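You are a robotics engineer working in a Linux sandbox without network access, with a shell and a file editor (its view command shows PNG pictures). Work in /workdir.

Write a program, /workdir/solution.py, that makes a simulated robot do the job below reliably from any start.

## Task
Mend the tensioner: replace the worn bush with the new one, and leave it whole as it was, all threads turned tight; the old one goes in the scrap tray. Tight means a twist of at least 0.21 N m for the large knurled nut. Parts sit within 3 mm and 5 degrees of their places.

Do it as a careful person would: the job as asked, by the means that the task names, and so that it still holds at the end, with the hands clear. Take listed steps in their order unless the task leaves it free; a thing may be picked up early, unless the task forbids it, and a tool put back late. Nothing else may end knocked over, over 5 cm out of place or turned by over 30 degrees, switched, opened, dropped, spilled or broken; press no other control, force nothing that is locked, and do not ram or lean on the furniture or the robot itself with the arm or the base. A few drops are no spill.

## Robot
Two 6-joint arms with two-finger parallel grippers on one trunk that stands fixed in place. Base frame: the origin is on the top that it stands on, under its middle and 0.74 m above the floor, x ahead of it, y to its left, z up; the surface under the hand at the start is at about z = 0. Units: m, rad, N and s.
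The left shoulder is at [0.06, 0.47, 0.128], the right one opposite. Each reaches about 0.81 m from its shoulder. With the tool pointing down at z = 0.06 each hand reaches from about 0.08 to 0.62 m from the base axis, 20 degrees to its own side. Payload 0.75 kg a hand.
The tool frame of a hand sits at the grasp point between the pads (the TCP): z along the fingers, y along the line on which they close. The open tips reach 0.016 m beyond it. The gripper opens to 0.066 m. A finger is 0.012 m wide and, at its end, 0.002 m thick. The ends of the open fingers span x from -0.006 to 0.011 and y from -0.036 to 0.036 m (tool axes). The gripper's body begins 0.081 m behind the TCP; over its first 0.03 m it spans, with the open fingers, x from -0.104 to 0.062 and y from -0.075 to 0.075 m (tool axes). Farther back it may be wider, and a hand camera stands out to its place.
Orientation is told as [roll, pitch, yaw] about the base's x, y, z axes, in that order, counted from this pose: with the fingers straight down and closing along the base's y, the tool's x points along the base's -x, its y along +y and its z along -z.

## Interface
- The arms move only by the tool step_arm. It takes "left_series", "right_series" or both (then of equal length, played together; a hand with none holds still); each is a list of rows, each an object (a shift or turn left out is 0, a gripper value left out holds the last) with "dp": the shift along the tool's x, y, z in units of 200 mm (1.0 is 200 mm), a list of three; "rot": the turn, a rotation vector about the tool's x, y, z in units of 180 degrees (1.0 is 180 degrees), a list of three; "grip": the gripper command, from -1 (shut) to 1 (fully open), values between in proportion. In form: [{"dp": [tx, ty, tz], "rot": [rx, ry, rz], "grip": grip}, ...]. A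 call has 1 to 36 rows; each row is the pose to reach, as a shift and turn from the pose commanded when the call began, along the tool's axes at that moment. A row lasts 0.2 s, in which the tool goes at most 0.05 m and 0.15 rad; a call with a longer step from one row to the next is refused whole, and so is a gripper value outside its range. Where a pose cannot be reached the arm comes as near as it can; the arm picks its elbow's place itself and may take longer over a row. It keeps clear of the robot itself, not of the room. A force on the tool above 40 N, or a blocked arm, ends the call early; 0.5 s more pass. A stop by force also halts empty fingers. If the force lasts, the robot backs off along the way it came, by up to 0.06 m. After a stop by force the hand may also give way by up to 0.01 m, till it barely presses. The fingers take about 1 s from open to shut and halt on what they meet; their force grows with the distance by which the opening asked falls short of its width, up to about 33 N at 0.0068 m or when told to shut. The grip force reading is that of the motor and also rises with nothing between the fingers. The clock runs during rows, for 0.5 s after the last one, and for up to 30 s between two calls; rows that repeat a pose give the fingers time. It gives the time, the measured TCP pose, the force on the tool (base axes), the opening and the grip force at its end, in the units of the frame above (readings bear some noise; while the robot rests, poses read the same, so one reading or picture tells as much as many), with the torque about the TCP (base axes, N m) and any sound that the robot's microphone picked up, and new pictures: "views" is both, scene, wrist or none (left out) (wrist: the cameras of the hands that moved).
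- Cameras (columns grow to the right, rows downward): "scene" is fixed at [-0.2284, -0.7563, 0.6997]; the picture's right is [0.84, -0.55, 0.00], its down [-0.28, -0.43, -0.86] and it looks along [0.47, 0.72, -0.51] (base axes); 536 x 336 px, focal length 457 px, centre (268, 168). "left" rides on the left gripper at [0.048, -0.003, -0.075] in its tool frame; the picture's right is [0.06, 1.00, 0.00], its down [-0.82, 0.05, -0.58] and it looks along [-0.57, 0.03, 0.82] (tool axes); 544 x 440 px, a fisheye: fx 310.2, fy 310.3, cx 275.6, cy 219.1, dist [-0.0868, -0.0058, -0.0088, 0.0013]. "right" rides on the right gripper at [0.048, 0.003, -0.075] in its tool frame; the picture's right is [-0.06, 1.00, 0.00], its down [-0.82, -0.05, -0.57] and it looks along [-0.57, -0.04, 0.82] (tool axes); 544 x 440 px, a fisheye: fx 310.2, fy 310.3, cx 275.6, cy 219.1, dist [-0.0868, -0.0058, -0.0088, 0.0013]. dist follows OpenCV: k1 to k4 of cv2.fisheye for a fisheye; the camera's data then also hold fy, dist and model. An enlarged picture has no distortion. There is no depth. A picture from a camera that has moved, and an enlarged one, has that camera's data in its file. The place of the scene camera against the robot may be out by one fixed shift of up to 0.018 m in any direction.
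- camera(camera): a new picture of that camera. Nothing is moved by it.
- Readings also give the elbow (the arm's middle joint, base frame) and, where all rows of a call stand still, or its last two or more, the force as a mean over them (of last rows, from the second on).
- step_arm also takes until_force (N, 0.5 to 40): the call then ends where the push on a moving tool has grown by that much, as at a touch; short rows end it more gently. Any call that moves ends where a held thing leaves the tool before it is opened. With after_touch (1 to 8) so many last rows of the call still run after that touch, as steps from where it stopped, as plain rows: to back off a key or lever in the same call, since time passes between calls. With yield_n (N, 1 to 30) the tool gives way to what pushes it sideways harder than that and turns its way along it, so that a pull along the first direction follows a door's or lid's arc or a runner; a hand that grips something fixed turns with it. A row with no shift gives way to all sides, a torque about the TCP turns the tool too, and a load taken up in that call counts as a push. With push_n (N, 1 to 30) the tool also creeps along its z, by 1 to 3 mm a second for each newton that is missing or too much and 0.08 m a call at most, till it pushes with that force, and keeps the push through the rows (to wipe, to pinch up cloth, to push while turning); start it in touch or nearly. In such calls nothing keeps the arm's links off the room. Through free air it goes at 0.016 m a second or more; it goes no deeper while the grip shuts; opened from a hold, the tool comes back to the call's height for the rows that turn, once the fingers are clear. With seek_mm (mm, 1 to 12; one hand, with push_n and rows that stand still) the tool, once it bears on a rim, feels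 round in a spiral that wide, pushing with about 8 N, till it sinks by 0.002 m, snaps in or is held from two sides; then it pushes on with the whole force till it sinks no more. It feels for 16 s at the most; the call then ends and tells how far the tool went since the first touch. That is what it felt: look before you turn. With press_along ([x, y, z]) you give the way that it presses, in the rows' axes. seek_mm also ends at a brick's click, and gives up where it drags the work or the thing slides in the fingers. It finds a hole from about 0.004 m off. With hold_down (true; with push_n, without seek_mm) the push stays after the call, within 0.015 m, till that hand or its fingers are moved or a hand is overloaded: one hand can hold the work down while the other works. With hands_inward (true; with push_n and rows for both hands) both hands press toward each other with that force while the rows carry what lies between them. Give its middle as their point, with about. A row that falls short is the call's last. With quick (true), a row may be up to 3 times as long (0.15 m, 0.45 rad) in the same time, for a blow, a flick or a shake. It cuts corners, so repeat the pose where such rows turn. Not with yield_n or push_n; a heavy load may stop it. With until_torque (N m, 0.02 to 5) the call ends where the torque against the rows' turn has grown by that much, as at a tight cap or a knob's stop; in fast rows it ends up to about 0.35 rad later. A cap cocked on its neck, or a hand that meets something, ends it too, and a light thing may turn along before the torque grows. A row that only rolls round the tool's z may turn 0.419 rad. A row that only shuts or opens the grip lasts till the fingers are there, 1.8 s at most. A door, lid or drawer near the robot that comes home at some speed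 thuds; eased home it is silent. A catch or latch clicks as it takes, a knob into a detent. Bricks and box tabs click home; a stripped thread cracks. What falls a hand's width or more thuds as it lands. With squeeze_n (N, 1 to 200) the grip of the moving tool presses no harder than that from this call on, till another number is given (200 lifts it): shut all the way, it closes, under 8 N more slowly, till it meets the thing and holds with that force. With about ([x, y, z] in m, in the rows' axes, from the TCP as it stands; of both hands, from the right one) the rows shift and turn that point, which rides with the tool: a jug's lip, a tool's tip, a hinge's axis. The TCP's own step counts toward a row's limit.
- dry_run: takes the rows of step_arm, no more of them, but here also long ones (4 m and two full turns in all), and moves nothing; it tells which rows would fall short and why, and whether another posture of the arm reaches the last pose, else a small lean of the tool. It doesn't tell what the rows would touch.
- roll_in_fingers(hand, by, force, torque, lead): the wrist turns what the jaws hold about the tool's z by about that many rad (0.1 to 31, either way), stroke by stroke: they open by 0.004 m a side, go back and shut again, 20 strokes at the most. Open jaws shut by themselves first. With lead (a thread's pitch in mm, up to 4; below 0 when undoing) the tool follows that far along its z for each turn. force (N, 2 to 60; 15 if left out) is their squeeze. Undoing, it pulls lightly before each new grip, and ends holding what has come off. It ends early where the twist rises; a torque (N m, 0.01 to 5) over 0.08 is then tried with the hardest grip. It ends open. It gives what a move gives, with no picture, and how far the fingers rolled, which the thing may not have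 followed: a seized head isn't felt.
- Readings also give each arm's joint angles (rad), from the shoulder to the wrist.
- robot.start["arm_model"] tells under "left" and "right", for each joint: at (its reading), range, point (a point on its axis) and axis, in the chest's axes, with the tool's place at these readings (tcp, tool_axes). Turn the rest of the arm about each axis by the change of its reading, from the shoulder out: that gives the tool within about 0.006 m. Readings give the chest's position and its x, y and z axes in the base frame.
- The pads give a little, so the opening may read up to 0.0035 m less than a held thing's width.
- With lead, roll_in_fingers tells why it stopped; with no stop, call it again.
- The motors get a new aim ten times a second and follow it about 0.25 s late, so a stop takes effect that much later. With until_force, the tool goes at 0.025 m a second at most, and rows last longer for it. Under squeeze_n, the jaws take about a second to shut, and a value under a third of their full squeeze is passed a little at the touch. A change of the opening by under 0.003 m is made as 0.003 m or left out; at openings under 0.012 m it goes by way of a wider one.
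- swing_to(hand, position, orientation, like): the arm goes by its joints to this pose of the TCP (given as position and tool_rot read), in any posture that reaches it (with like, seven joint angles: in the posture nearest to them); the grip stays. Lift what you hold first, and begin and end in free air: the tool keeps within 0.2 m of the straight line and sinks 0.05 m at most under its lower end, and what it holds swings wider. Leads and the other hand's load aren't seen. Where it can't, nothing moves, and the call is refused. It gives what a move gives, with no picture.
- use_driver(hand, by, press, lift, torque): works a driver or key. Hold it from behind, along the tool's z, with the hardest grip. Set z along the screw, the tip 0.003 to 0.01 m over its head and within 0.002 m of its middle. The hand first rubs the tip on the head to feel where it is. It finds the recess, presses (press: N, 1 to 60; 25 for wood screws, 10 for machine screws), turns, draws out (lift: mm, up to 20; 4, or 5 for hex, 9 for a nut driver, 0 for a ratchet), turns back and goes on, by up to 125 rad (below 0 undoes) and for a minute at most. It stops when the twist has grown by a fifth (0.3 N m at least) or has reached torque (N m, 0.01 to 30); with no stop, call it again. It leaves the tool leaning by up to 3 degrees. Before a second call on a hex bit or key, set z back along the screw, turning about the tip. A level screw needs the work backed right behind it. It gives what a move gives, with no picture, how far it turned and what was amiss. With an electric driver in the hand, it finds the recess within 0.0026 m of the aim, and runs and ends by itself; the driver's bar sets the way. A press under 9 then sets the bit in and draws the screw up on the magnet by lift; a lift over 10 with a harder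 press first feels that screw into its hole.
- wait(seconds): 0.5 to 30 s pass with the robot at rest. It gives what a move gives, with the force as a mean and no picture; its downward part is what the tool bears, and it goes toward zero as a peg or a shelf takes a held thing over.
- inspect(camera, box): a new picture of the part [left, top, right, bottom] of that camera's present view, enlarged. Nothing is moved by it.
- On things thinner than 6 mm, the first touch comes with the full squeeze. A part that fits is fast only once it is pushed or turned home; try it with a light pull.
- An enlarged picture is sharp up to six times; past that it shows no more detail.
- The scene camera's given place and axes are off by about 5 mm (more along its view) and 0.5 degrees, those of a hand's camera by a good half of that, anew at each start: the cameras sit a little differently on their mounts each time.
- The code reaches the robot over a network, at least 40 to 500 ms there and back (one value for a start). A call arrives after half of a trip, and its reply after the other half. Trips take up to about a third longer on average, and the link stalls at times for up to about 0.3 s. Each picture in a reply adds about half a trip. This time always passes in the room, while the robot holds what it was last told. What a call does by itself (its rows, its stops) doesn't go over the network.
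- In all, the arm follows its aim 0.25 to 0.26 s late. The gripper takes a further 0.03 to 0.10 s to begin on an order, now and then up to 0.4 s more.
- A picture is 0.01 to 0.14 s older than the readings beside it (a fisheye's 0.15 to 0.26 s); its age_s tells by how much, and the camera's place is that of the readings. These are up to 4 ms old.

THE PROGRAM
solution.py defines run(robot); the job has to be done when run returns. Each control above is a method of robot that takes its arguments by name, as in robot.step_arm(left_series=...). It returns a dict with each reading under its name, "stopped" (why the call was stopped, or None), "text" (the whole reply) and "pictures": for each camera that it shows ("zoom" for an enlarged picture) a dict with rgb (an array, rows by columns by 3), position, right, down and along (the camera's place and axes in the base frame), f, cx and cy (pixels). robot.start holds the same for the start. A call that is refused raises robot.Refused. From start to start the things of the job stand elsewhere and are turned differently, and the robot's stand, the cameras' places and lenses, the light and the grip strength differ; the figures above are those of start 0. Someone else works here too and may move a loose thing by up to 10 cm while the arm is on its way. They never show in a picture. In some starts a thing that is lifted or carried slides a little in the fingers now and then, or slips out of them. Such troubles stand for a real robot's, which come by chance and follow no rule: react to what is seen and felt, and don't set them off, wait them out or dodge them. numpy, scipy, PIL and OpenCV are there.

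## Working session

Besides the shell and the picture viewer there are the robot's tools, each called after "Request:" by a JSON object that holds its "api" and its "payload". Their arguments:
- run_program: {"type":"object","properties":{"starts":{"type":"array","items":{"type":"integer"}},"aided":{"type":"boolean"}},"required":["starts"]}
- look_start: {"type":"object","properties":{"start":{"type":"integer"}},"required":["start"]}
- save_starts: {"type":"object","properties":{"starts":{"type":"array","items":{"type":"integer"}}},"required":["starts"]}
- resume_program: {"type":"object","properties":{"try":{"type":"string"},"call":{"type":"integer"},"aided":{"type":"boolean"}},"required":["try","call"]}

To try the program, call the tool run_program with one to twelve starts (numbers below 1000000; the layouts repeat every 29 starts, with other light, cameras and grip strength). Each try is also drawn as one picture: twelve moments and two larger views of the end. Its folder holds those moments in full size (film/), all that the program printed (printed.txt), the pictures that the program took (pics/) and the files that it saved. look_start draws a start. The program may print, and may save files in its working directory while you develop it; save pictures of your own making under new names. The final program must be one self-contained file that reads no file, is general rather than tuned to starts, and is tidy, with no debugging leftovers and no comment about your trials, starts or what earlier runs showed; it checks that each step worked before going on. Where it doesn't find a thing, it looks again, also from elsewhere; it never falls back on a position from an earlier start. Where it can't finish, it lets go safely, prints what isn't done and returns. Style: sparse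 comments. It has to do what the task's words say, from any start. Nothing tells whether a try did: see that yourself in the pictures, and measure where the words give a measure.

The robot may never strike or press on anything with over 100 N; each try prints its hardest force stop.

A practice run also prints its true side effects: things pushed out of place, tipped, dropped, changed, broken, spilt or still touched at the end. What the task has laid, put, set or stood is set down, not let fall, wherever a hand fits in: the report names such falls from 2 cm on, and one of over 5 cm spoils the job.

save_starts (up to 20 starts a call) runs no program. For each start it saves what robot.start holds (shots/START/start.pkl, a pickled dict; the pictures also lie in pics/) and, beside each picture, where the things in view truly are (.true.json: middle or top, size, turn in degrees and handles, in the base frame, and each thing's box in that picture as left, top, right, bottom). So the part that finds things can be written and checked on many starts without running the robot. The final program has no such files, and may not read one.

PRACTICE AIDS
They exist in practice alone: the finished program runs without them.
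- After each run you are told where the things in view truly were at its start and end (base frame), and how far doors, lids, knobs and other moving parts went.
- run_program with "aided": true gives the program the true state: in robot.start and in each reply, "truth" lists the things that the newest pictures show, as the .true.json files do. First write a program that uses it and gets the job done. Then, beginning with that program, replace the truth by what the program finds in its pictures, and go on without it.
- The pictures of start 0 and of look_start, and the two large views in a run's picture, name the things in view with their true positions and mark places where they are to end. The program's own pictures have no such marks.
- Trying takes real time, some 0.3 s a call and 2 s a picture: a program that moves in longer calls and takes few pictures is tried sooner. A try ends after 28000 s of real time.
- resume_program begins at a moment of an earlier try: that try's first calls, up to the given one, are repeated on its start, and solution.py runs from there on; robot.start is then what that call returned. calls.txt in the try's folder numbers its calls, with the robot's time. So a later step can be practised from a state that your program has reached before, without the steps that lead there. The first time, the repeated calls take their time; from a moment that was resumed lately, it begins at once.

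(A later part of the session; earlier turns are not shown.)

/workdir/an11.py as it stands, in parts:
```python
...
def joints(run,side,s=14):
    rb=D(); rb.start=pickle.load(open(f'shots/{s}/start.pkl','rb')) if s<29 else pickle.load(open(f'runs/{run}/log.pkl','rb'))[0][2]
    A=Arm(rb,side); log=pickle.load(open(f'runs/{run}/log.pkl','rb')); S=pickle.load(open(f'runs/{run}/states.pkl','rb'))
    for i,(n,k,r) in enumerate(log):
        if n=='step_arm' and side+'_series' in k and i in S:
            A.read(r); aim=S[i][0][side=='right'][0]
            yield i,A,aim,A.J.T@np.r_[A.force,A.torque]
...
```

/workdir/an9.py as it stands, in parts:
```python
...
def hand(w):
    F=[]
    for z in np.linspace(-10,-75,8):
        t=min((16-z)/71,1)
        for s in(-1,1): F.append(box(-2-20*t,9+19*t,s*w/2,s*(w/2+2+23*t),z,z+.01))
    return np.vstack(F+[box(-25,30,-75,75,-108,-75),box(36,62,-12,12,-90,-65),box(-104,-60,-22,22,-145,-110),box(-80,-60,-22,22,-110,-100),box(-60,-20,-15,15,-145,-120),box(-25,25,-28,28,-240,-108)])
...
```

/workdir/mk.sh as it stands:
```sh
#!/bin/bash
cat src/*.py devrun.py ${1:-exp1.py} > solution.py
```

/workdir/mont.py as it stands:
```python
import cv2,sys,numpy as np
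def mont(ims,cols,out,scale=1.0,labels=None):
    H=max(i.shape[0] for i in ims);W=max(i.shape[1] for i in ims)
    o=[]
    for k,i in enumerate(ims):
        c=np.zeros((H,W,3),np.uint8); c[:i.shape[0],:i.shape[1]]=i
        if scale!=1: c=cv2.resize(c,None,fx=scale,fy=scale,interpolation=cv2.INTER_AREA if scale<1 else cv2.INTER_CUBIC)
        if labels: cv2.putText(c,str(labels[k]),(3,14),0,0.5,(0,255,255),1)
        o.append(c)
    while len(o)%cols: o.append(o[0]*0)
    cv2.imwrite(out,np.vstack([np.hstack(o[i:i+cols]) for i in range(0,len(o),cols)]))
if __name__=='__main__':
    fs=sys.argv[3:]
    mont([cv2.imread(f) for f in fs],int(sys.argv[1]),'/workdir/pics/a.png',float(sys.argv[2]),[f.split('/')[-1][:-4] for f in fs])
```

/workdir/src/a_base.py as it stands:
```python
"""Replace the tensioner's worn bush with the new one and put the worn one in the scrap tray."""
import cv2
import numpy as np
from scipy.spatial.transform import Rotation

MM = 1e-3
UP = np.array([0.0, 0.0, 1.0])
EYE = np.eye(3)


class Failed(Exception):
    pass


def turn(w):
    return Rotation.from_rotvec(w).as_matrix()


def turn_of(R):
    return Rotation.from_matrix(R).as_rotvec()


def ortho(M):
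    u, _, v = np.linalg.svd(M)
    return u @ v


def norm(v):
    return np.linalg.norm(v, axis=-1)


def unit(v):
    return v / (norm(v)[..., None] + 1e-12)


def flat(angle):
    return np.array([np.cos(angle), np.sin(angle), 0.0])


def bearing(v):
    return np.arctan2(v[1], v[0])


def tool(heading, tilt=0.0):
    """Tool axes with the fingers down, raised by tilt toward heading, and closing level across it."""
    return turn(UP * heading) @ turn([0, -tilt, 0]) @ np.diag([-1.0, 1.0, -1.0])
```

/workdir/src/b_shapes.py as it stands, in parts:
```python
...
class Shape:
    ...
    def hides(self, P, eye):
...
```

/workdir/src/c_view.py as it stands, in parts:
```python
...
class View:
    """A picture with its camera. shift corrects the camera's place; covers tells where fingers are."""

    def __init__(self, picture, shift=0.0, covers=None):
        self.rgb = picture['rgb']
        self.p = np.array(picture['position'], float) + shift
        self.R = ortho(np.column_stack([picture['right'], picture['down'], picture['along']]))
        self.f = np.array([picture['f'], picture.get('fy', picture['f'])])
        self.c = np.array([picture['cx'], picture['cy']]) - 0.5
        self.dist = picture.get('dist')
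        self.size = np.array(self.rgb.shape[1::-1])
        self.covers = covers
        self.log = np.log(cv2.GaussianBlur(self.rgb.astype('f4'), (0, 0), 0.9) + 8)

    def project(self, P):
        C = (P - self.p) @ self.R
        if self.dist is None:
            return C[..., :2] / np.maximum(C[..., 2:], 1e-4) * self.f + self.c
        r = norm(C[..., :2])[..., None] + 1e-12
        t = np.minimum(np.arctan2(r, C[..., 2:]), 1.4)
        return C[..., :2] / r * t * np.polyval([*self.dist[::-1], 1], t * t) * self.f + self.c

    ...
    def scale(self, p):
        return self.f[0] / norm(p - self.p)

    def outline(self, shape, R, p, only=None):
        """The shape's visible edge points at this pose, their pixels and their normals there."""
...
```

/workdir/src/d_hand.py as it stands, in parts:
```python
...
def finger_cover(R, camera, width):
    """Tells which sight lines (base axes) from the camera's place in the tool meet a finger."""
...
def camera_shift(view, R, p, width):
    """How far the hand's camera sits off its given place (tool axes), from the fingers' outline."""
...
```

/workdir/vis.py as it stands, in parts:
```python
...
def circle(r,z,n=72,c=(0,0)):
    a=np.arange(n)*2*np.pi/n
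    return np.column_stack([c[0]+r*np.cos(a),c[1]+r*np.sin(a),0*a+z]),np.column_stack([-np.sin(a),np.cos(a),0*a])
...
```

View /workdir/runs/024_start14/film.png

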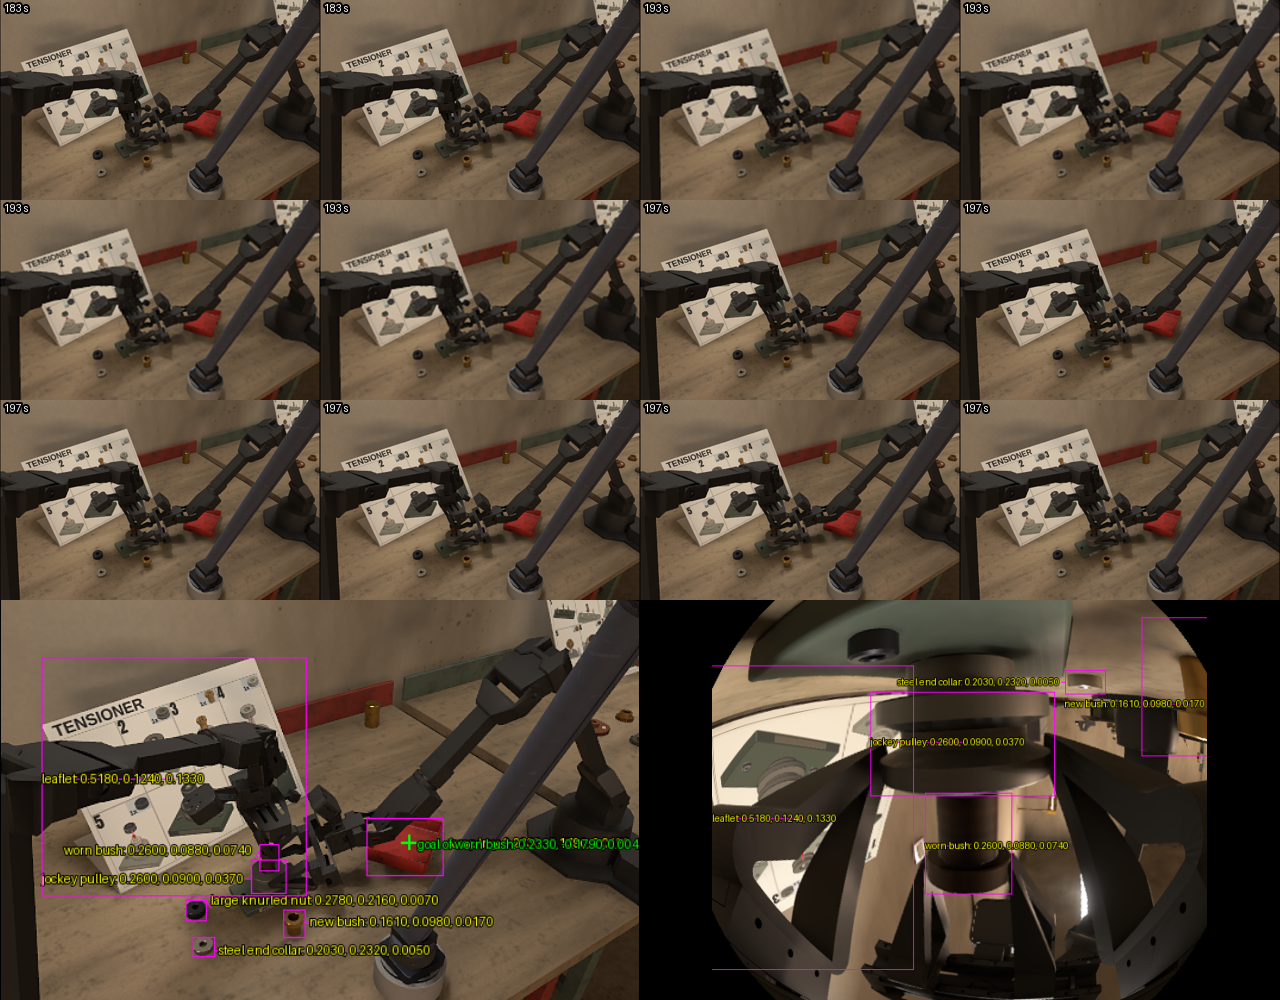

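```bash
cd /workdir && cp -r src src_old && python3 - <<'EOF'
import re
s=open('src/a_base.py').read()
s=s.replace('''def tool(heading''','''def wrap(angle):
    return (angle + np.pi) % (2 * np.pi) - np.pi


def upright(axis):
    """The least turn that stands this axis up."""
    w = np.cross(axis, UP)
    return turn(unit(w) * np.arctan2(norm(w), axis[2]))


def tool(heading''')
open('src/a_base.py','w').write(s)
s=open('src/c_view.py').read()
s=s.replace('''    """A picture with its camera. shift corrects the camera's place; covers tells where fingers are."""

    def __init__(self, picture, shift=0.0, covers=None):
        self.rgb = picture['rgb']
        self.p = np.array(picture['position'], float) + shift
        self.R = ortho(np.column_stack([picture['right'], picture['down'], picture['along']]))
''','''    """A picture with its camera, whose place and lean may be corrected; covers tells what the hand hides."""

    def __init__(self, picture, place=None, lean=EYE, covers=None):
        self.rgb = picture['rgb']
        self.p = np.array(picture['position'], float) if place is None else place
        self.R = lean @ ortho(np.column_stack([picture['right'], picture['down'], picture['along']]))
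''')
open('src/c_view.py','w').write(s)
EOF
cat > src/e_arm.py <<'EOF'
# ---------------------------------------------------------------- arms

JOINTS = [0, 1, 3, 4, 5, 6]
SLACK = np.array([3, 12, 6, 2, 2, 2]) * 1e-3
STIFFNESS = np.array([80, 270, 230, 60, 90, 10])
OPEN = 0.066


class Arm:
    """One arm. Joint friction leaves each joint SLACK short of its aim; the moves make up for that.

    Places are as the arm reads them; lean turns the hand's axes as read into the true ones.
    """

    def __init__(self, robot, side):
        self.robot, self.side, self.sign = robot, side, -1 if side == 'left' else 1
        start = robot.start
        model, chest = start['arm_model'][side], np.array(start['chest position'])
        self.q0 = np.array(model['at'])[JOINTS]
        self.points = np.array(model['point'])[JOINTS] + chest
        self.axes = unit(np.array(model['axis'])[JOINTS])
        self.p0, self.R0 = np.array(model['tcp']) + chest, ortho(np.array(model['tool_axes']).T)
        self.shoulder = self.points[1] * [1, 1, 0]
        self.lean, self.held = EYE, None
        self.read(start)
        self.aim, self.trust = self.q.copy(), 0.0
        self.lens = View(start['pictures'][side])
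        self.mount = self.R.T @ self.lens.R
        self.camera = self.R.T @ (self.lens.p - self.p) + camera_shift(self.lens, self.R, self.p, self.width)

    def fk(self, q):
        R, t, axes, points = EYE, np.zeros(3), [], []
        for a, p, d in zip(self.axes, self.points, q - self.q0):
            axes.append(R @ a)
            points.append(R @ p + t)
            r = turn(a * d)
            R, t = R @ r, t + R @ (p - r @ p)
        p = R @ self.p0 + t
        return p, self.lean @ R @ self.R0, np.vstack([np.cross(axes, p - np.array(points)).T, np.array(axes).T])

    def ik(self, p, R, q):
        w = np.array([1, 1, 1, 0.2, 0.2, 0.2])
        for _ in range(40):
            p1, R1, J = self.fk(q)
            J = J * w[:, None]
            d = np.linalg.solve(J.T @ J + 1e-5 * np.eye(6), J.T @ (np.r_[p - p1, turn_of(R @ R1.T)] * w))
            q = q + d * 0.3 / max(0.3, abs(d).max())
            if abs(d).max() < 1e-5:
                break
        return q

    def facing(self, p):
        return bearing(p - self.shoulder)

    def distance(self, p):
        return norm((p - self.shoulder)[..., :2])

    def read(self, reply):
        r = {k[len(self.side) + 1:]: v for k, v in reply.items() if k.startswith(self.side + '_')}
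        q = np.array(r['joint angles'])[JOINTS]
        p, R, J = self.fk(q)
        R_read = self.lean @ Rotation.from_euler('xyz', r['tool_rot']).as_matrix() @ tool(0)
        w = 1 / np.array([0.3, 0.3, 0.3, 1, 1, 1])
        e = np.r_[(r['position'] - p) * w[:3], turn_of(R_read @ R.T), np.zeros(6)]
        self.q = q + np.linalg.lstsq(np.vstack([J * w[:, None], np.eye(6) / 0.6]), e, rcond=None)[0]
        self.p, self.R, self.J = self.fk(self.q)
        self.width, self.torque = r['gripper_width'], np.array(r['torque'])

    def play(self, rows, aim, **options):
        """Play rows that end at this joint aim; tells why the arm was stopped, if it was."""
        reply = self.robot.step_arm(**{self.side + '_series': rows}, **options)
        self.read(reply)
        if reply['stopped']:
            self.aim, self.trust = self.q.copy(), 0.0
        else:
            self.aim = aim if abs(aim - self.q).max() < 0.15 else self.ik(*self.fk(aim)[:2], self.q)
        return reply['stopped']

    def send(self, aims):
        for i in range(0, len(aims), 36):
            p0, R0, _ = self.fk(self.aim)
            rows = [{'dp': (R0.T @ self.lean @ (p - p0) / 0.2).tolist(), 'rot': (turn_of(R0.T @ R) / np.pi).tolist()}
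                    for p, R, _ in map(self.fk, aims[i:i + 36])]
            stopped = self.play(rows, aims[i:i + 36][-1])
            if stopped:
                return stopped

    def follow(self, path):
        """Go through these joint readings in free air, and learn from what is missed at the end."""
        aims, q, lead = [], self.q, np.clip(self.aim - self.q, -SLACK, SLACK)
        load, way = self.aim - self.q - lead, np.zeros(6)
        for i, q1 in enumerate(path, 1):
            moves = abs(q1 - q) > 2e-4 / len(path)
            way = np.where(moves, np.sign(q1 - q), way)
            lead, q = np.where(moves, way * SLACK, lead), q1
            aims.append(q + lead + load * (1 - i / len(path)))
        stopped = self.send(aims + aims[-1:])
        if not stopped:
            self.aim = self.aim - (q - self.q) * (1 - self.trust) * (way != 0)
            self.trust = 0.5
        return stopped

    def move(self, p, R, step=0.03):
        w = turn_of(R @ self.R.T)
        n = int(max(1, np.ceil(norm(p - self.p) / step), np.ceil(norm(w) / 0.1)))
        path = [self.q]
        for t in np.arange(1, n + 1) / n:
            path.append(self.ik(self.p + (p - self.p) * t, turn(w * t) @ self.R, path[-1]))
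        return self.follow(path[1:])

    def goto(self, p, R=None, tries=1, step=0.03):
        R = self.R if R is None else R
        for _ in range(tries):
            if self.move(p, R, step):
                return False
            if norm((self.p - p) * [1, 1, 0.6]) < 0.8 * MM and norm(turn_of(R @ self.R.T)) < 0.012:
                break
        return norm(self.p - p) < 6 * MM

    def posture(self, p, R):
        """Joint readings for this pose, with the elbow up and the wrist not flipped."""
        facing, heading, tilt = self.facing(p), bearing(R[:, 1]) - np.pi / 2, np.arccos(np.clip(-R[2, 2], -1, 1))
        return self.ik(p, R, np.array([self.sign * facing, 0.2, 1.7, 0, 1.2 - 1.4 * tilt,
                                       self.sign * wrap(facing - heading)]))

    def bend(self, p, R):
        """Go to this pose by the joints."""
        q = self.posture(p, R)
        ends = [self.fk(self.q + (q - self.q) * t) for t in np.linspace(0, 1, 9)]
        n = 8 * max(max(norm(a[0] - b[0]) / 0.035, norm(turn_of(a[1] @ b[1].T)) / 0.12) for a, b in zip(ends, ends[1:]))
        return not self.follow(np.linspace(self.q, q, int(n) + 2)[1:]) and norm(self.p - p) < 0.012

    def roll(self, angle, step=0.4):
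        """Turn about the tool's z; more than zero is clockwise as seen from behind the hand."""
        n = int(np.ceil(abs(angle) / step))
        rows = [{'rot': [0, 0, angle * min(i, n) / n / np.pi]} for i in range(1, n + 2)]
        return self.play(rows, self.aim + np.eye(6)[5] * angle * self.sign)

    def grip(self, width, squeeze=200):
        self.play([{'grip': float(np.clip(2 * width / OPEN - 1, -1, 1))}], self.aim, squeeze_n=squeeze)

    def stroke(self, line, R, step, force=0.0, twist=0.0):
        """One step up or down the line with this force. The wrist stays slack, so the work can guide the hand."""
        d = self.ik(self.p + UP * step, self.R, self.q) - self.q
        q = self.ik(np.r_[line[:2], self.p[2]], R, self.q)
        q[3:5] = self.q[3:5]
        aim = q + d + np.sign(d) * [0, 1, 1, 0, 1, 0] * SLACK
        aim += np.r_[self.J[2, :3] * force / STIFFNESS[:3], 0, 0, twist]
        n = int(abs(aim - self.aim).max() / 0.1) + 2
        return self.send(list(np.linspace(self.aim, aim, n + 1)[1:]))

    def drive(self, z, most, step=3 * MM):
        """Go straight up or down to z, pushing harder while blocked, up to most. Tells whether it got there."""
        line, R, force, way = self.p, self.R, 0.0, np.sign(z - self.p[2])
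        for _ in range(60):
            left = (z - self.p[2]) * way
            if left < MM:
                return True
            if self.stroke(line, R, way * min(step, left), way * force):
                return False
            gain = left - (z - self.p[2]) * way
            if gain < 0.5 * min(step, left):
                if force >= most:
                    return False
                force = min(force + max(2.0, most / 8), most)
            elif gain > 1.5 * step:
                force = max(force - 3, 0.0)
        return False

    def relax(self):
        self.send([(self.aim + self.q) / 2, self.q, self.q])

    def look(self, at=None, radius=0.0):
        """A picture from this hand, enlarged round the place at if one is given."""
        self.lens.R, self.lens.p = self.R @ self.mount, self.p + self.R @ self.camera
        if at is None:
            picture = self.robot.camera(camera=self.side)['pictures'][self.side]
        else:
            half = np.clip(radius * self.lens.scale(at), 46, 200)
            u, v = np.clip(self.lens.project(at), half, self.lens.size - half)
            box = [int(x) for x in (u - half, v - half, u + half, v + half)]
            picture = self.robot.inspect(camera=self.side, box=box)['pictures']['zoom']
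        return View(picture, self.lens.p, self.lean, finger_cover(self.R, self.camera, self.width))
EOF
cat > devrun.py <<'EOF'
import pickle,time
np.set_printoptions(precision=2,suppress=True,linewidth=200)
def dbg(*a): print(*a,file=open('dbg.txt','a'))
class Rec:
    def __init__(s,robot,base=None):
        s.r=robot; s.start=dict(base or {},**robot.start); s.Refused=robot.Refused
        if base: s.start['pictures']=base['pictures']
        s.log=[('start',{},s.start)]; s.last=dict(s.start); s.n=0; s.states={}; s.job=None; s.views=[]; s.base=base or s.start
    def __getattr__(s,n):
        if n.startswith('__'): raise AttributeError(n)
        def f(**k):
            r=getattr(s.r,n)(**k); s.log.append((n,k,{a:b for a,b in r.items() if a!='pictures'})); s.last.update(r); s.n+=1
            if n in('camera','inspect'): s.pic=list(r['pictures'].values())[0]
            if r.get('stopped'): dbg('STOP',s.n,r['stopped'])
            return r
        return f
    def save(s):
        pickle.dump(s.log,open('log.pkl','wb')); pickle.dump(s.views,open('views.pkl','wb')); pickle.dump(s.states,open('states.pkl','wb')); pickle.dump(s.base,open('base.pkl','wb'))
_look=Arm.look
def look(A,*a,**k):
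    v=_look(A,*a,**k); rb=A.robot
    rb.views.append(dict(n=rb.n,side=A.side,pic=rb.pic,lean=A.lean,R=A.R,p=A.p,q=A.q,camera=A.camera,width=A.width,truth=rb.last.get('truth'),held=getattr(A.held,'name',None),t=rb.last.get('time_s')))
    return v
Arm.look=look
def tr(rb,*names): return [(t['name'][-6:],t['centre'],t['yaw'],t['tilt']) for t in rb.last.get('truth',[]) if 'centre' in t and any(n in t['name'] for n in names)]
def st(A):
    r=A.robot.last
    return '%s #%d t%.0f p%s w%.1f F%s T%s'%(A.side[0],A.robot.n,r['time_s'],np.round(A.p*1e3,1),A.width*1e3,np.array(r[A.side+'_wrist_force']),A.torque)
EOF
cat > exp1.py <<'EOF'
def run(robot):
  rb=Rec(robot)
  try:
    L,Rt=Arm(rb,'left'),Arm(rb,'right')
    for A,xy in((L,(0.2,0.14)),(Rt,(0.2,-0.25))):
        az=A.facing(A.p)
        ok=A.goto(A.shoulder+flat(az)*0.33+UP*0.32,tool(az)); dbg(ok,st(A))
        ok=A.bend(np.r_[xy,0.30],tool(A.sign*np.pi/2)); dbg(ok,st(A))
    T={}
    for A in(L,Rt):
        A.look(); T.update({t['name']:np.array(t['centre'])*[1,1,0] for t in rb.last['truth'] if 'centre' in t})
    c,b,t=T['jockey pulley'],T['new bush'],T['scrap tray']
    dbg(c,b,t)
    def hover(A,p,z,tilt=0):
        az=A.facing(p); ok=A.bend(p+UP*z,tool(az,tilt)); dbg(ok,st(A)); A.look()
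    def rest(A): A.bend(A.shoulder+flat(A.sign*0.6)*0.27+UP*0.3,tool(A.sign*0.6))
    hover(Rt,t,0.16); 
    A=L if L.distance(b)<Rt.distance(b) else Rt
    if A is L: rest(Rt)
    else: rest(L)
    hover(A,b,0.14,0.2*(A.distance(b)>0.52)); A.look(b,0.05)
    if A is Rt: rest(Rt)
    hover(L,c,0.16)
  finally: rb.save()
EOF
./mk.sh; python3 - <<'EOF'
import pickle,glob
for f in sorted(glob.glob('src/*.py')): exec(open(f).read())
class R: pass
r=R(); r.start=pickle.load(open('shots/14/start.pkl','rb'))
np.set_printoptions(precision=3,suppress=True,linewidth=200)
for side in('left','right'):
    A=Arm(r,side); print(A.shoulder,A.J[3:,5]@A.R[:,2],A.J[:3,5],A.sign)
    for a,b in(((0.3,-1,.3),(0.55,-1.5,0.14)),((0.33,-1,.14),(0.55,-1.5,0.14)),((0.4,-.8,.14),(0.5,-1.5,0.14))):
        qs=[A.posture(A.shoulder+flat(-A.sign*x[1])*x[0]+UP*x[2],tool(-A.sign*x[1])) for x in(a,b)]
        print(qs,[round(A.fk(qs[0]+(qs[1]-qs[0])*t)[0][2],3) for t in(0,.25,.5,.75,1)])
    for z in(0.02,0.06,0.1,0.14,0.18):
      o=[]
      for tilt in(0,.17,.35,.52):
        for d in np.arange(0.5,0.8,0.005):
            p=A.shoulder+flat(0)*d+UP*z; q=A.posture(p,tool(0,tilt))
            if norm(A.fk(q)[0]-p)>1e-4 or q[2]<0.6: break
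        o.append(round(d,3))
      print(z,o,q)
EOF
```

```text
[0.06 0.47 0.  ] -0.99999967848287 [0. 0. 0.] -1
[array([ 1.   , -0.172,  1.521,  0.   ,  1.793, -0.001]), array([ 1.5  ,  0.776,  0.664,  0.   ,  1.703, -0.001])] [np.float64(0.3), np.float64(0.283), np.float64(0.25), np.float64(0.201), np.float64(0.14)]
[array([ 1.   , -0.051,  1.93 ,  0.   ,  1.264, -0.001]), array([ 1.5  ,  0.776,  0.664,  0.   ,  1.703, -0.001])] [np.float64(0.14), np.float64(0.156), np.float64(0.161), np.float64(0.155), np.float64(0.14)]
[array([ 0.8  ,  0.169,  1.65 ,  0.   ,  1.323, -0.001]), array([ 1.5  ,  0.519,  1.115,  0.   ,  1.508, -0.001])] [np.float64(0.14), np.float64(0.143), np.float64(0.144), np.float64(0.143), np.float64(0.14)]
0.02 [np.float64(0.59), np.float64(0.625), np.float64(0.66), np.float64(0.69)] [ 0.     1.071  0.586  0.     0.965 -0.001]
0.06 [np.float64(0.58), np.float64(0.615), np.float64(0.65), np.float64(0.685)] [ 0.     1.01   0.572  0.     1.039 -0.001]
0.1 [np.float64(0.57), np.float64(0.605), np.float64(0.645), np.float64(0.675)] [ 0.     0.93   0.595  0.     1.097 -0.001]
0.14 [np.float64(0.555), np.float64(0.59), np.float64(0.63), np.float64(0.665)] [ 0.     0.874  0.569  0.     1.18  -0.001]
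0.18 [np.float64(0.54), np.float64(0.575), np.float64(0.615), np.float64(0.65)] [ 0.     0.799  0.574  0.     1.249 -0.001]
[ 0.06 -0.47  0.  ] 0.999999736551726 [ 0. -0.  0.] 1
[array([ 1.   , -0.172,  1.521, -0.   ,  1.793, -0.001]), array([ 1.5  ,  0.777,  0.662, -0.   ,  1.704, -0.001])] [np.float64(0.3), np.float64(0.283), np.float64(0.25), np.float64(0.201), np.float64(0.14)]
[array([ 1.   , -0.051,  1.93 , -0.   ,  1.264, -0.001]), array([ 1.5  ,  0.777,  0.662, -0.   ,  1.704, -0.001])] [np.float64(0.14), np.float64(0.156), np.float64(0.161), np.float64(0.155), np.float64(0.14)]
[array([ 0.8  ,  0.17 ,  1.65 , -0.   ,  1.323, -0.001]), array([ 1.5  ,  0.52 ,  1.114, -0.   ,  1.508, -0.001])] [np.float64(0.14), np.float64(0.143), np.float64(0.144), np.float64(0.143), np.float64(0.14)]
0.02 [np.float64(0.59), np.float64(0.625), np.float64(0.66), np.float64(0.69)] [-0.     1.072  0.585 -0.     0.966 -0.001]
0.06 [np.float64(0.58), np.float64(0.615), np.float64(0.65), np.float64(0.685)] [-0.     1.011  0.571 -0.     1.041 -0.001]
0.1 [np.float64(0.57), np.float64(0.605), np.float64(0.645), np.float64(0.675)] [-0.     0.931  0.593 -0.     1.098 -0.001]
0.14 [np.float64(0.555), np.float64(0.59), np.float64(0.63), np.float64(0.665)] [-0.     0.875  0.567 -0.     1.181 -0.001]
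0.18 [np.float64(0.54), np.float64(0.575), np.float64(0.615), np.float64(0.65)] [-0.     0.8    0.572 -0.     1.25  -0.001]
```

Request:
{"api": "run_program", "payload": {"starts": [32,33,34,35,40,41,42,50,52,53,54,57], "aided": true}}

```text
start 32: the program ran to its end; ended at 24 s after 15 calls; force stops 0; side effects: none; picture: runs/025_start32/film.png
truly, at the start (base frame, m): jockey pulley middle [0.11, 0.04, 0.037], turned -90.0 degrees; new bush middle [0.057, -0.079, 0.017], turned -170.0 degrees; large knurled nut middle [0.11, 0.04, 0.077], turned -90.0 degrees; worn bush middle [0.11, 0.04, 0.043], turned -90.0 degrees; scrap tray top [0.177, -0.247, 0.004], turned -55.0 degrees; leaflet middle [0.432, -0.054, 0.133], turned -78.0 degrees; scrap tray middle [0.177, -0.247, 0.015], turned -55.0 degrees; bronze billet middle [0.51, -0.46, 0.031], turned -90.0 degrees
truly, at the end (base frame, m): jockey pulley middle [0.11, 0.04, 0.037], turned -90.0 degrees; new bush middle [0.057, -0.079, 0.017], turned -170.0 degrees; steel end collar middle [0.11, 0.04, 0.065], turned -90.0 degrees; large knurled nut middle [0.11, 0.04, 0.077], turned -90.0 degrees; worn bush middle [0.11, 0.04, 0.043], turned -90.0 degrees; scrap tray top [0.177, -0.247, 0.004], turned -55.0 degrees; scrap tray middle [0.177, -0.247, 0.015], turned -55.0 degrees; leaflet middle [0.432, -0.054, 0.133], turned -78.0 degrees; bronze billet middle [0.51, -0.46, 0.031], turned -90.0 degrees

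start 33: the program ran to its end; ended at 27 s after 15 calls; force stops 0; side effects: none; picture: runs/025_start33/film.png
truly, at the start (base frame, m): jockey pulley middle [0.11, 0.04, 0.037], turned -90.0 degrees; new bush middle [0.116, -0.085, 0.017], turned 50.0 degrees; steel end collar middle [0.11, 0.04, 0.065], turned -90.0 degrees; large knurled nut middle [0.11, 0.04, 0.077], turned -90.0 degrees; worn bush middle [0.11, 0.04, 0.043], turned -90.0 degrees; scrap tray top [0.052, -0.225, 0.004], turned 135.0 degrees; leaflet middle [0.385, -0.073, 0.133], turned -107.0 degrees; bronze billet middle [0.51, -0.46, 0.031], turned -90.0 degrees; scrap tray middle [0.052, -0.225, 0.015], turned 135.0 degrees
truly, at the end (base frame, m): jockey pulley middle [0.11, 0.04, 0.037], turned -90.0 degrees; new bush middle [0.116, -0.085, 0.017], turned 50.0 degrees; steel end collar middle [0.11, 0.04, 0.065], turned -90.0 degrees; large knurled nut middle [0.11, 0.04, 0.077], turned -90.0 degrees; worn bush middle [0.11, 0.04, 0.043], turned -90.0 degrees; scrap tray top [0.052, -0.225, 0.004], turned 135.0 degrees; leaflet middle [0.385, -0.073, 0.133], turned -107.0 degrees; scrap tray middle [0.052, -0.225, 0.015], turned 135.0 degrees; bronze billet middle [0.51, -0.46, 0.031], turned -90.0 degrees

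start 34: the program ran to its end; ended at 21 s after 15 calls; force stops 0; side effects: none; picture: runs/025_start34/film.png
truly, at the start (base frame, m): jockey pulley middle [0.26, 0.09, 0.037], turned -90.0 degrees; new bush middle [0.285, -0.107, 0.017], turned -45.0 degrees; steel end collar middle [0.26, 0.09, 0.065], turned -90.0 degrees; large knurled nut middle [0.26, 0.09, 0.077], turned -90.0 degrees; worn bush middle [0.26, 0.09, 0.043], turned -90.0 degrees; scrap tray top [0.173, -0.105, 0.004], turned -92.0 degrees; leaflet middle [0.475, -0.006, 0.133], turned -92.0 degrees; scrap tray middle [0.173, -0.105, 0.015], turned -92.0 degrees
truly, at the end (base frame, m): jockey pulley middle [0.26, 0.09, 0.037], turned -90.0 degrees; new bush middle [0.285, -0.107, 0.017], turned -45.0 degrees; steel end collar middle [0.26, 0.09, 0.065], turned -90.0 degrees; large knurled nut middle [0.26, 0.09, 0.077], turned -90.0 degrees; worn bush middle [0.26, 0.09, 0.043], turned -90.0 degrees; scrap tray top [0.173, -0.105, 0.004], turned -92.0 degrees; leaflet middle [0.475, -0.006, 0.133], turned -92.0 degrees; scrap tray middle [0.173, -0.105, 0.015], turned -92.0 degrees

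start 35: the program ran to its end; ended at 24 s after 15 calls; force stops 0; side effects: none; picture: runs/025_start35/film.png
truly, at the start (base frame, m): jockey pulley middle [0.21, 0.04, 0.037], turned -90.0 degrees; new bush middle [0.152, -0.078, 0.017], turned -100.0 degrees; steel end collar middle [0.21, 0.04, 0.065], turned -90.0 degrees; large knurled nut middle [0.21, 0.04, 0.077], turned -90.0 degrees; worn bush middle [0.21, 0.04, 0.043], turned -90.0 degrees; scrap tray top [0.352, -0.051, 0.004], turned -100.0 degrees; scrap tray middle [0.352, -0.051, 0.015], turned -100.0 degrees; leaflet middle [0.549, 0.035, 0.133], turned -89.0 degrees
truly, at the end (base frame, m): jockey pulley middle [0.21, 0.04, 0.037], turned -90.0 degrees; new bush middle [0.152, -0.078, 0.017], turned -100.0 degrees; steel end collar middle [0.21, 0.04, 0.065], turned -90.0 degrees; large knurled nut middle [0.21, 0.04, 0.077], turned -90.0 degrees; worn bush middle [0.21, 0.04, 0.043], turned -90.0 degrees; scrap tray top [0.352, -0.051, 0.004], turned -100.0 degrees; scrap tray middle [0.352, -0.051, 0.015], turned -100.0 degrees; leaflet middle [0.549, 0.035, 0.133], turned -89.0 degrees; bronze billet middle [0.61, -0.46, 0.031], turned -90.0 degrees

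start 40: the program ran to its end; ended at 26 s after 15 calls; force stops 0; side effects: none; picture: runs/025_start40/film.png
truly, at the start (base frame, m): jockey pulley middle [0.11, -0.01, 0.037], turned -90.0 degrees; new bush middle [0.059, -0.097, 0.017], turned 48.0 degrees; steel end collar middle [0.11, -0.01, 0.065], turned -90.0 degrees; large knurled nut middle [0.11, -0.01, 0.077], turned -90.0 degrees; worn bush middle [0.11, -0.01, 0.043], turned -90.0 degrees; scrap tray top [0.01, -0.254, 0.004], turned -75.0 degrees; axle grease tin middle [0.5, 0.46, 0.035], turned -5.0 degrees; bronze billet middle [0.51, -0.51, 0.031], turned -90.0 degrees; scrap tray middle [0.01, -0.254, 0.015], turned -75.0 degrees
truly, at the end (base frame, m): jockey pulley middle [0.11, -0.01, 0.037], turned -90.0 degrees; new bush middle [0.059, -0.097, 0.017], turned 48.0 degrees; steel end collar middle [0.11, -0.01, 0.065], turned -90.0 degrees; large knurled nut middle [0.11, -0.01, 0.077], turned -90.0 degrees; worn bush middle [0.11, -0.01, 0.043], turned -90.0 degrees; scrap tray top [0.01, -0.254, 0.004], turned -75.0 degrees; leaflet middle [0.378, 0.047, 0.133], turned -98.0 degrees; scrap tray middle [0.01, -0.254, 0.015], turned -75.0 degrees; bronze billet middle [0.51, -0.51, 0.031], turned -90.0 degrees

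start 41: the program ran to its end; ended at 21 s after 14 calls; force stops 0; side effects: none; picture: runs/025_start41/film.png
truly, at the start (base frame, m): jockey pulley middle [0.26, -0.01, 0.037], turned -90.0 degrees; new bush middle [0.343, 0.025, 0.017], turned -92.0 degrees; steel end collar middle [0.26, -0.01, 0.065], turned -90.0 degrees; large knurled nut middle [0.26, -0.01, 0.077], turned -90.0 degrees; worn bush middle [0.26, -0.01, 0.043], turned -90.0 degrees; scrap tray top [0.353, -0.314, 0.004], turned -106.0 degrees; scrap tray middle [0.353, -0.314, 0.015], turned -106.0 degrees; leaflet middle [0.592, -0.023, 0.133], turned -100.0 degrees
truly, at the end (base frame, m): jockey pulley middle [0.26, -0.01, 0.037], turned -90.0 degrees; new bush middle [0.343, 0.025, 0.017], turned -92.0 degrees; large knurled nut middle [0.26, -0.01, 0.077], turned -90.0 degrees; worn bush middle [0.26, -0.01, 0.043], turned -90.0 degrees; scrap tray top [0.353, -0.314, 0.004], turned -106.0 degrees; scrap tray middle [0.353, -0.314, 0.015], turned -106.0 degrees; leaflet middle [0.592, -0.023, 0.133], turned -100.0 degrees

start 42: the program ran to its end; ended at 19 s after 14 calls; force stops 0; side effects: none; picture: runs/025_start42/film.png
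truly, at the start (base frame, m): jockey pulley middle [0.11, 0.09, 0.037], turned -90.0 degrees; new bush middle [0.19, 0.052, 0.017], turned 89.0 degrees; steel end collar middle [0.11, 0.09, 0.065], turned -90.0 degrees; large knurled nut middle [0.11, 0.09, 0.077], turned -90.0 degrees; worn bush middle [0.11, 0.09, 0.043], turned -90.0 degrees; scrap tray top [0.021, -0.157, 0.004], turned -87.0 degrees; bronze billet middle [0.51, -0.41, 0.031], turned -90.0 degrees; leaflet middle [0.337, 0.061, 0.133], turned -89.0 degrees
truly, at the end (base frame, m): jockey pulley middle [0.11, 0.09, 0.037], turned -90.0 degrees; new bush middle [0.19, 0.052, 0.017], turned 89.0 degrees; steel end collar middle [0.11, 0.09, 0.065], turned -90.0 degrees; large knurled nut middle [0.11, 0.09, 0.077], turned -90.0 degrees; worn bush middle [0.11, 0.09, 0.043], turned -90.0 degrees; scrap tray top [0.021, -0.157, 0.004], turned -87.0 degrees; leaflet middle [0.337, 0.061, 0.133], turned -89.0 degrees; scrap tray middle [0.021, -0.157, 0.015], turned -87.0 degrees; bronze billet middle [0.51, -0.41, 0.031], turned -90.0 degrees

start 50: the program ran to its end; ended at 26 s after 15 calls; force stops 0; side effects: none; picture: runs/025_start50/film.png
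truly, at the start (base frame, m): jockey pulley middle [0.26, 0.04, 0.037], turned -90.0 degrees; new bush middle [0.373, -0.011, 0.017], turned 19.0 degrees; steel end collar middle [0.26, 0.04, 0.065], turned -90.0 degrees; large knurled nut middle [0.26, 0.04, 0.077], turned -90.0 degrees; worn bush middle [0.26, 0.04, 0.043], turned -90.0 degrees; scrap tray top [0.223, -0.259, 0.004], turned -53.0 degrees; scrap tray middle [0.223, -0.259, 0.015], turned -53.0 degrees; leaflet middle [0.556, -0.049, 0.133], turned -104.0 degrees
truly, at the end (base frame, m): jockey pulley middle [0.26, 0.04, 0.037], turned -90.0 degrees; new bush middle [0.373, -0.011, 0.017], turned 19.0 degrees; steel end collar middle [0.26, 0.04, 0.065], turned -90.0 degrees; large knurled nut middle [0.26, 0.04, 0.077], turned -90.0 degrees; worn bush middle [0.26, 0.04, 0.043], turned -90.0 degrees; scrap tray top [0.223, -0.259, 0.004], turned -53.0 degrees; scrap tray middle [0.223, -0.259, 0.015], turned -53.0 degrees; leaflet middle [0.556, -0.049, 0.133], turned -104.0 degrees

start 52: the program ran to its end; ended at 26 s after 15 calls; force stops 0; side effects: none; picture: runs/025_start52/film.png
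truly, at the start (base frame, m): jockey pulley middle [0.21, 0.04, 0.037], turned -90.0 degrees; new bush middle [0.264, -0.072, 0.017], turned -10.0 degrees; steel end collar middle [0.21, 0.04, 0.065], turned -90.0 degrees; large knurled nut middle [0.21, 0.04, 0.077], turned -90.0 degrees; worn bush middle [0.21, 0.04, 0.043], turned -90.0 degrees; scrap tray top [0.074, -0.158, 0.004], turned -67.0 degrees; leaflet middle [0.478, -0.073, 0.133], turned -99.0 degrees; scrap tray middle [0.074, -0.158, 0.015], turned -67.0 degrees
truly, at the end (base frame, m): jockey pulley middle [0.21, 0.04, 0.037], turned -90.0 degrees; new bush middle [0.264, -0.072, 0.017], turned -10.0 degrees; steel end collar middle [0.21, 0.04, 0.065], turned -90.0 degrees; large knurled nut middle [0.21, 0.04, 0.077], turned -90.0 degrees; worn bush middle [0.21, 0.04, 0.043], turned -90.0 degrees; scrap tray top [0.074, -0.158, 0.004], turned -67.0 degrees; scrap tray middle [0.074, -0.158, 0.015], turned -67.0 degrees; leaflet middle [0.478, -0.073, 0.133], turned -99.0 degrees

start 53: the program ran to its end; ended at 25 s after 15 calls; force stops 0; side effects: none; picture: runs/025_start53/film.png
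truly, at the start (base frame, m): jockey pulley middle [0.06, 0.09, 0.037], turned -90.0 degrees; new bush middle [0.13, -0.027, 0.017], turned -111.0 degrees; steel end collar middle [0.06, 0.09, 0.065], turned -90.0 degrees; large knurled nut middle [0.06, 0.09, 0.077], turned -90.0 degrees; worn bush middle [0.06, 0.09, 0.043], turned -90.0 degrees; scrap tray top [0.115, -0.177, 0.004], turned -72.0 degrees; leaflet middle [0.399, 0.038, 0.133], turned -89.0 degrees; scrap tray middle [0.115, -0.177, 0.015], turned -72.0 degrees; axle grease tin middle [0.45, 0.56, 0.035], turned -5.0 degrees; bronze billet middle [0.46, -0.41, 0.031], turned -90.0 degrees
truly, at the end (base frame, m): jockey pulley middle [0.06, 0.09, 0.037], turned -90.0 degrees; new bush middle [0.13, -0.027, 0.017], turned -111.0 degrees; steel end collar middle [0.06, 0.09, 0.065], turned -90.0 degrees; large knurled nut middle [0.06, 0.09, 0.077], turned -90.0 degrees; worn bush middle [0.06, 0.09, 0.043], turned -90.0 degrees; scrap tray top [0.115, -0.177, 0.004], turned -72.0 degrees; scrap tray middle [0.115, -0.177, 0.015], turned -72.0 degrees; leaflet middle [0.399, 0.038, 0.133], turned -89.0 degrees; bronze billet middle [0.46, -0.41, 0.031], turned -90.0 degrees

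start 54: the program ran to its end; ended at 19 s after 14 calls; force stops 0; side effects: none; picture: runs/025_start54/film.png
truly, at the start (base frame, m): jockey pulley middle [0.26, 0.09, 0.037], turned -90.0 degrees; new bush middle [0.361, 0.022, 0.017], turned -32.0 degrees; steel end collar middle [0.26, 0.09, 0.065], turned -90.0 degrees; large knurled nut middle [0.26, 0.09, 0.077], turned -90.0 degrees; worn bush middle [0.26, 0.09, 0.043], turned -90.0 degrees; scrap tray top [0.18, -0.073, 0.004], turned -70.0 degrees; leaflet middle [0.513, -0.048, 0.133], turned -91.0 degrees; scrap tray middle [0.18, -0.073, 0.015], turned -70.0 degrees; axle grease tin middle [0.65, 0.56, 0.035], turned -5.0 degrees
truly, at the end (base frame, m): jockey pulley middle [0.26, 0.09, 0.037], turned -90.0 degrees; new bush middle [0.361, 0.022, 0.017], turned -32.0 degrees; steel end collar middle [0.26, 0.09, 0.065], turned -90.0 degrees; large knurled nut middle [0.26, 0.09, 0.077], turned -90.0 degrees; worn bush middle [0.26, 0.09, 0.043], turned -90.0 degrees; scrap tray top [0.18, -0.073, 0.004], turned -70.0 degrees; scrap tray middle [0.18, -0.073, 0.015], turned -70.0 degrees; leaflet middle [0.513, -0.048, 0.133], turned -91.0 degrees

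start 57: the program ran to its end; ended at 26 s after 15 calls; force stops 0; side effects: none; picture: runs/025_start57/film.png
truly, at the start (base frame, m): jockey pulley middle [0.31, 0.04, 0.037], turned -90.0 degrees; new bush middle [0.179, -0.05, 0.017], turned 35.0 degrees; steel end collar middle [0.31, 0.04, 0.065], turned -90.0 degrees; large knurled nut middle [0.31, 0.04, 0.077], turned -90.0 degrees; worn bush middle [0.31, 0.04, 0.043], turned -90.0 degrees; scrap tray top [0.36, -0.124, 0.004], turned 85.0 degrees; scrap tray middle [0.36, -0.124, 0.015], turned 85.0 degrees; leaflet middle [0.626, 0.007, 0.133], turned -86.0 degrees
truly, at the end (base frame, m): jockey pulley middle [0.31, 0.04, 0.037], turned -90.0 degrees; new bush middle [0.179, -0.05, 0.017], turned 35.0 degrees; steel end collar middle [0.31, 0.04, 0.065], turned -90.0 degrees; large knurled nut middle [0.31, 0.04, 0.077], turned -90.0 degrees; worn bush middle [0.31, 0.04, 0.043], turned -90.0 degrees; scrap tray top [0.36, -0.124, 0.004], turned 85.0 degrees; scrap tray middle [0.36, -0.124, 0.015], turned 85.0 degrees; leaflet middle [0.626, 0.007, 0.133], turned -86.0 degrees
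```

```bash
cd /workdir && cat > dev.py <<'EOF'
import pickle,glob,sys,time
for _f in sorted(glob.glob('/workdir/src/*.py')): exec(compile(open(_f).read(),_f,'exec'))
from mont import mont
np.set_printoptions(precision=2,suppress=True,linewidth=200)
def bgr(v,gain=1.5): return np.clip(v.rgb[...,::-1]*gain,0,255).astype('u1').copy()
def dots(im,uv,col=(0,255,0),r=10):
    for u in np.reshape(uv,(-1,2)): cv2.circle(im,tuple(np.round(np.clip(u,-1e4,1e4)*16).astype(int)),r,col,-1,cv2.LINE_AA,4)
    return im
def draw(v,shape,R,p,im=None,col=(0,255,0)): return dots(bgr(v) if im is None else im,v.outline(shape,R,p)[2],col)
def view_of(d,lean=None):
    R=d['R'] if lean is None else lean@d['lean'].T@d['R']; lean=d['lean'] if lean is None else lean
    return View(d['pic'],d['p']+R@d['camera'],lean,finger_cover(R,d['camera'],d['width']))
def views(run):
    V=pickle.load(open(glob.glob(f'/workdir/runs/{run}*/views.pkl')[0],'rb'))
    for d in V: d['T']={t['name']:t for t in (d['truth'] or []) if 'centre' in t}
    return V
def runs(prefix): return sorted(f.split('/')[-1] for f in glob.glob(f'/workdir/runs/{prefix}*'))
def show(ims,cols,scale=1.0,labels=None): mont(ims,cols,'/workdir/pics/a.png',scale,labels)
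EOF
python3 - <<'EOF'
from dev import *
ims=[];lab=[]
for r in runs('025'):
    V=views(r); ims+=[bgr(view_of(d),1.0) for d in V[:2]]; lab+=[r[-2:]]*2
show(ims,6,0.55,lab)
EOF
cat runs/025_start40/dbg.txt
```

```text
True l #1 t2 p[390.2 470.8 318. ] w65.9 F[-7.7 -0.3 -7.4] T[-0.09 -0.23 -0.02]
True l #2 t5 p[201.1 136.8 295.7] w65.9 F[-0.1  2.6  0.8] T[0.2  0.14 0.01]
True r #3 t7 p[ 386.7 -405.   318.4] w65.9 F[-6.  -1.2 -6.7] T[ 0.01 -0.27 -0.05]
True r #4 t10 p[ 195.  -251.5  299.4] w65.9 F[3.6 5.2 5.1] T[-0.11  0.16  0.  ]
[ 0.11 -0.01  0.  ] [ 0.06 -0.1   0.  ] [ 0.01 -0.25  0.  ]
True r #7 t13 p[  11.4 -256.5  157.8] w65.9 F[-0.7  6.3  2.7] T[-0.24  0.02 -0.03]
True r #10 t18 p[ 59.2 -96.1 135.4] w65.9 F[-0.2 -6.7 -1.4] T[-0.22  0.04 -0.04]
True l #14 t26 p[107.4  -7.4 152.3] w65.9 F[-2.1 11.9 -2.5] T[ 0.23  0.11 -0.04]
```

View /workdir/pics/a.png

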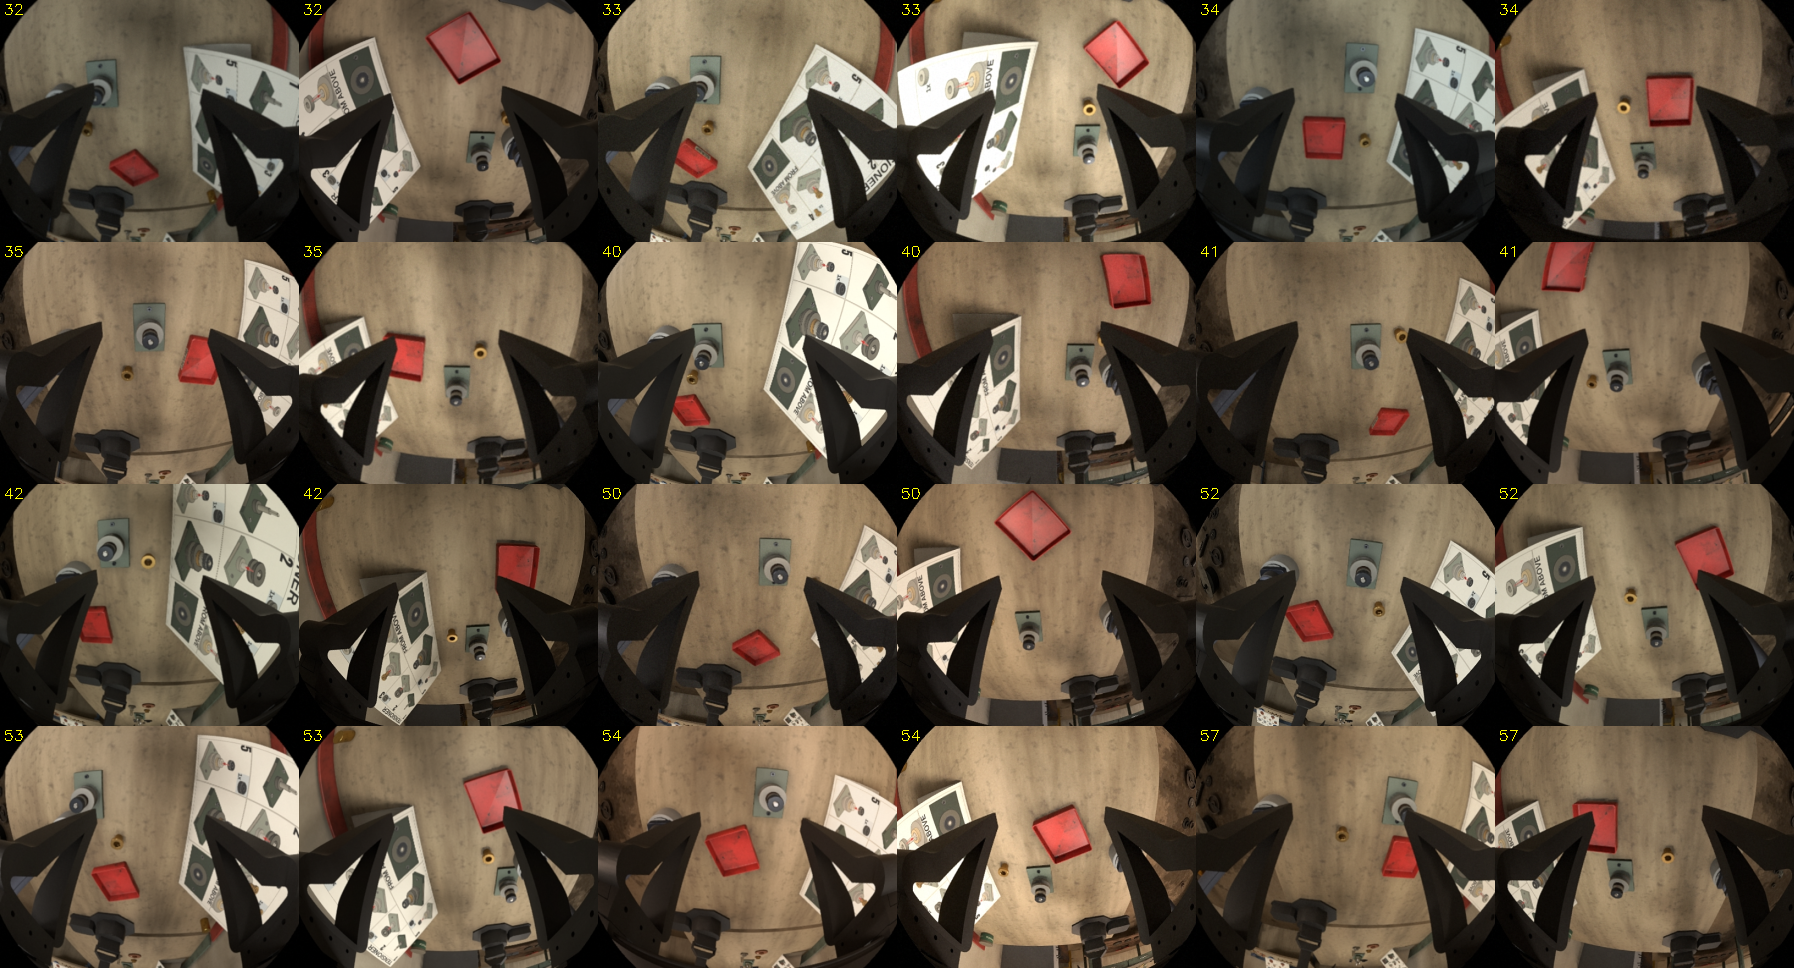

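```bash
cd /workdir && python3 - <<'EOF'
from dev import *
ims=[];lab=[]
for r in runs('025'):
    V=views(r); ims+=[cv2.resize(bgr(view_of(d),1.0),(300,243 if i!=2 else 243),interpolation=cv2.INTER_AREA) for i,d in enumerate(V[2:5])]; lab+=[r[-2:]]*3
show(ims,6,1,lab); print(V[4]['pic']['rgb'].shape)
EOF
```

```text
(544, 544, 3)
```

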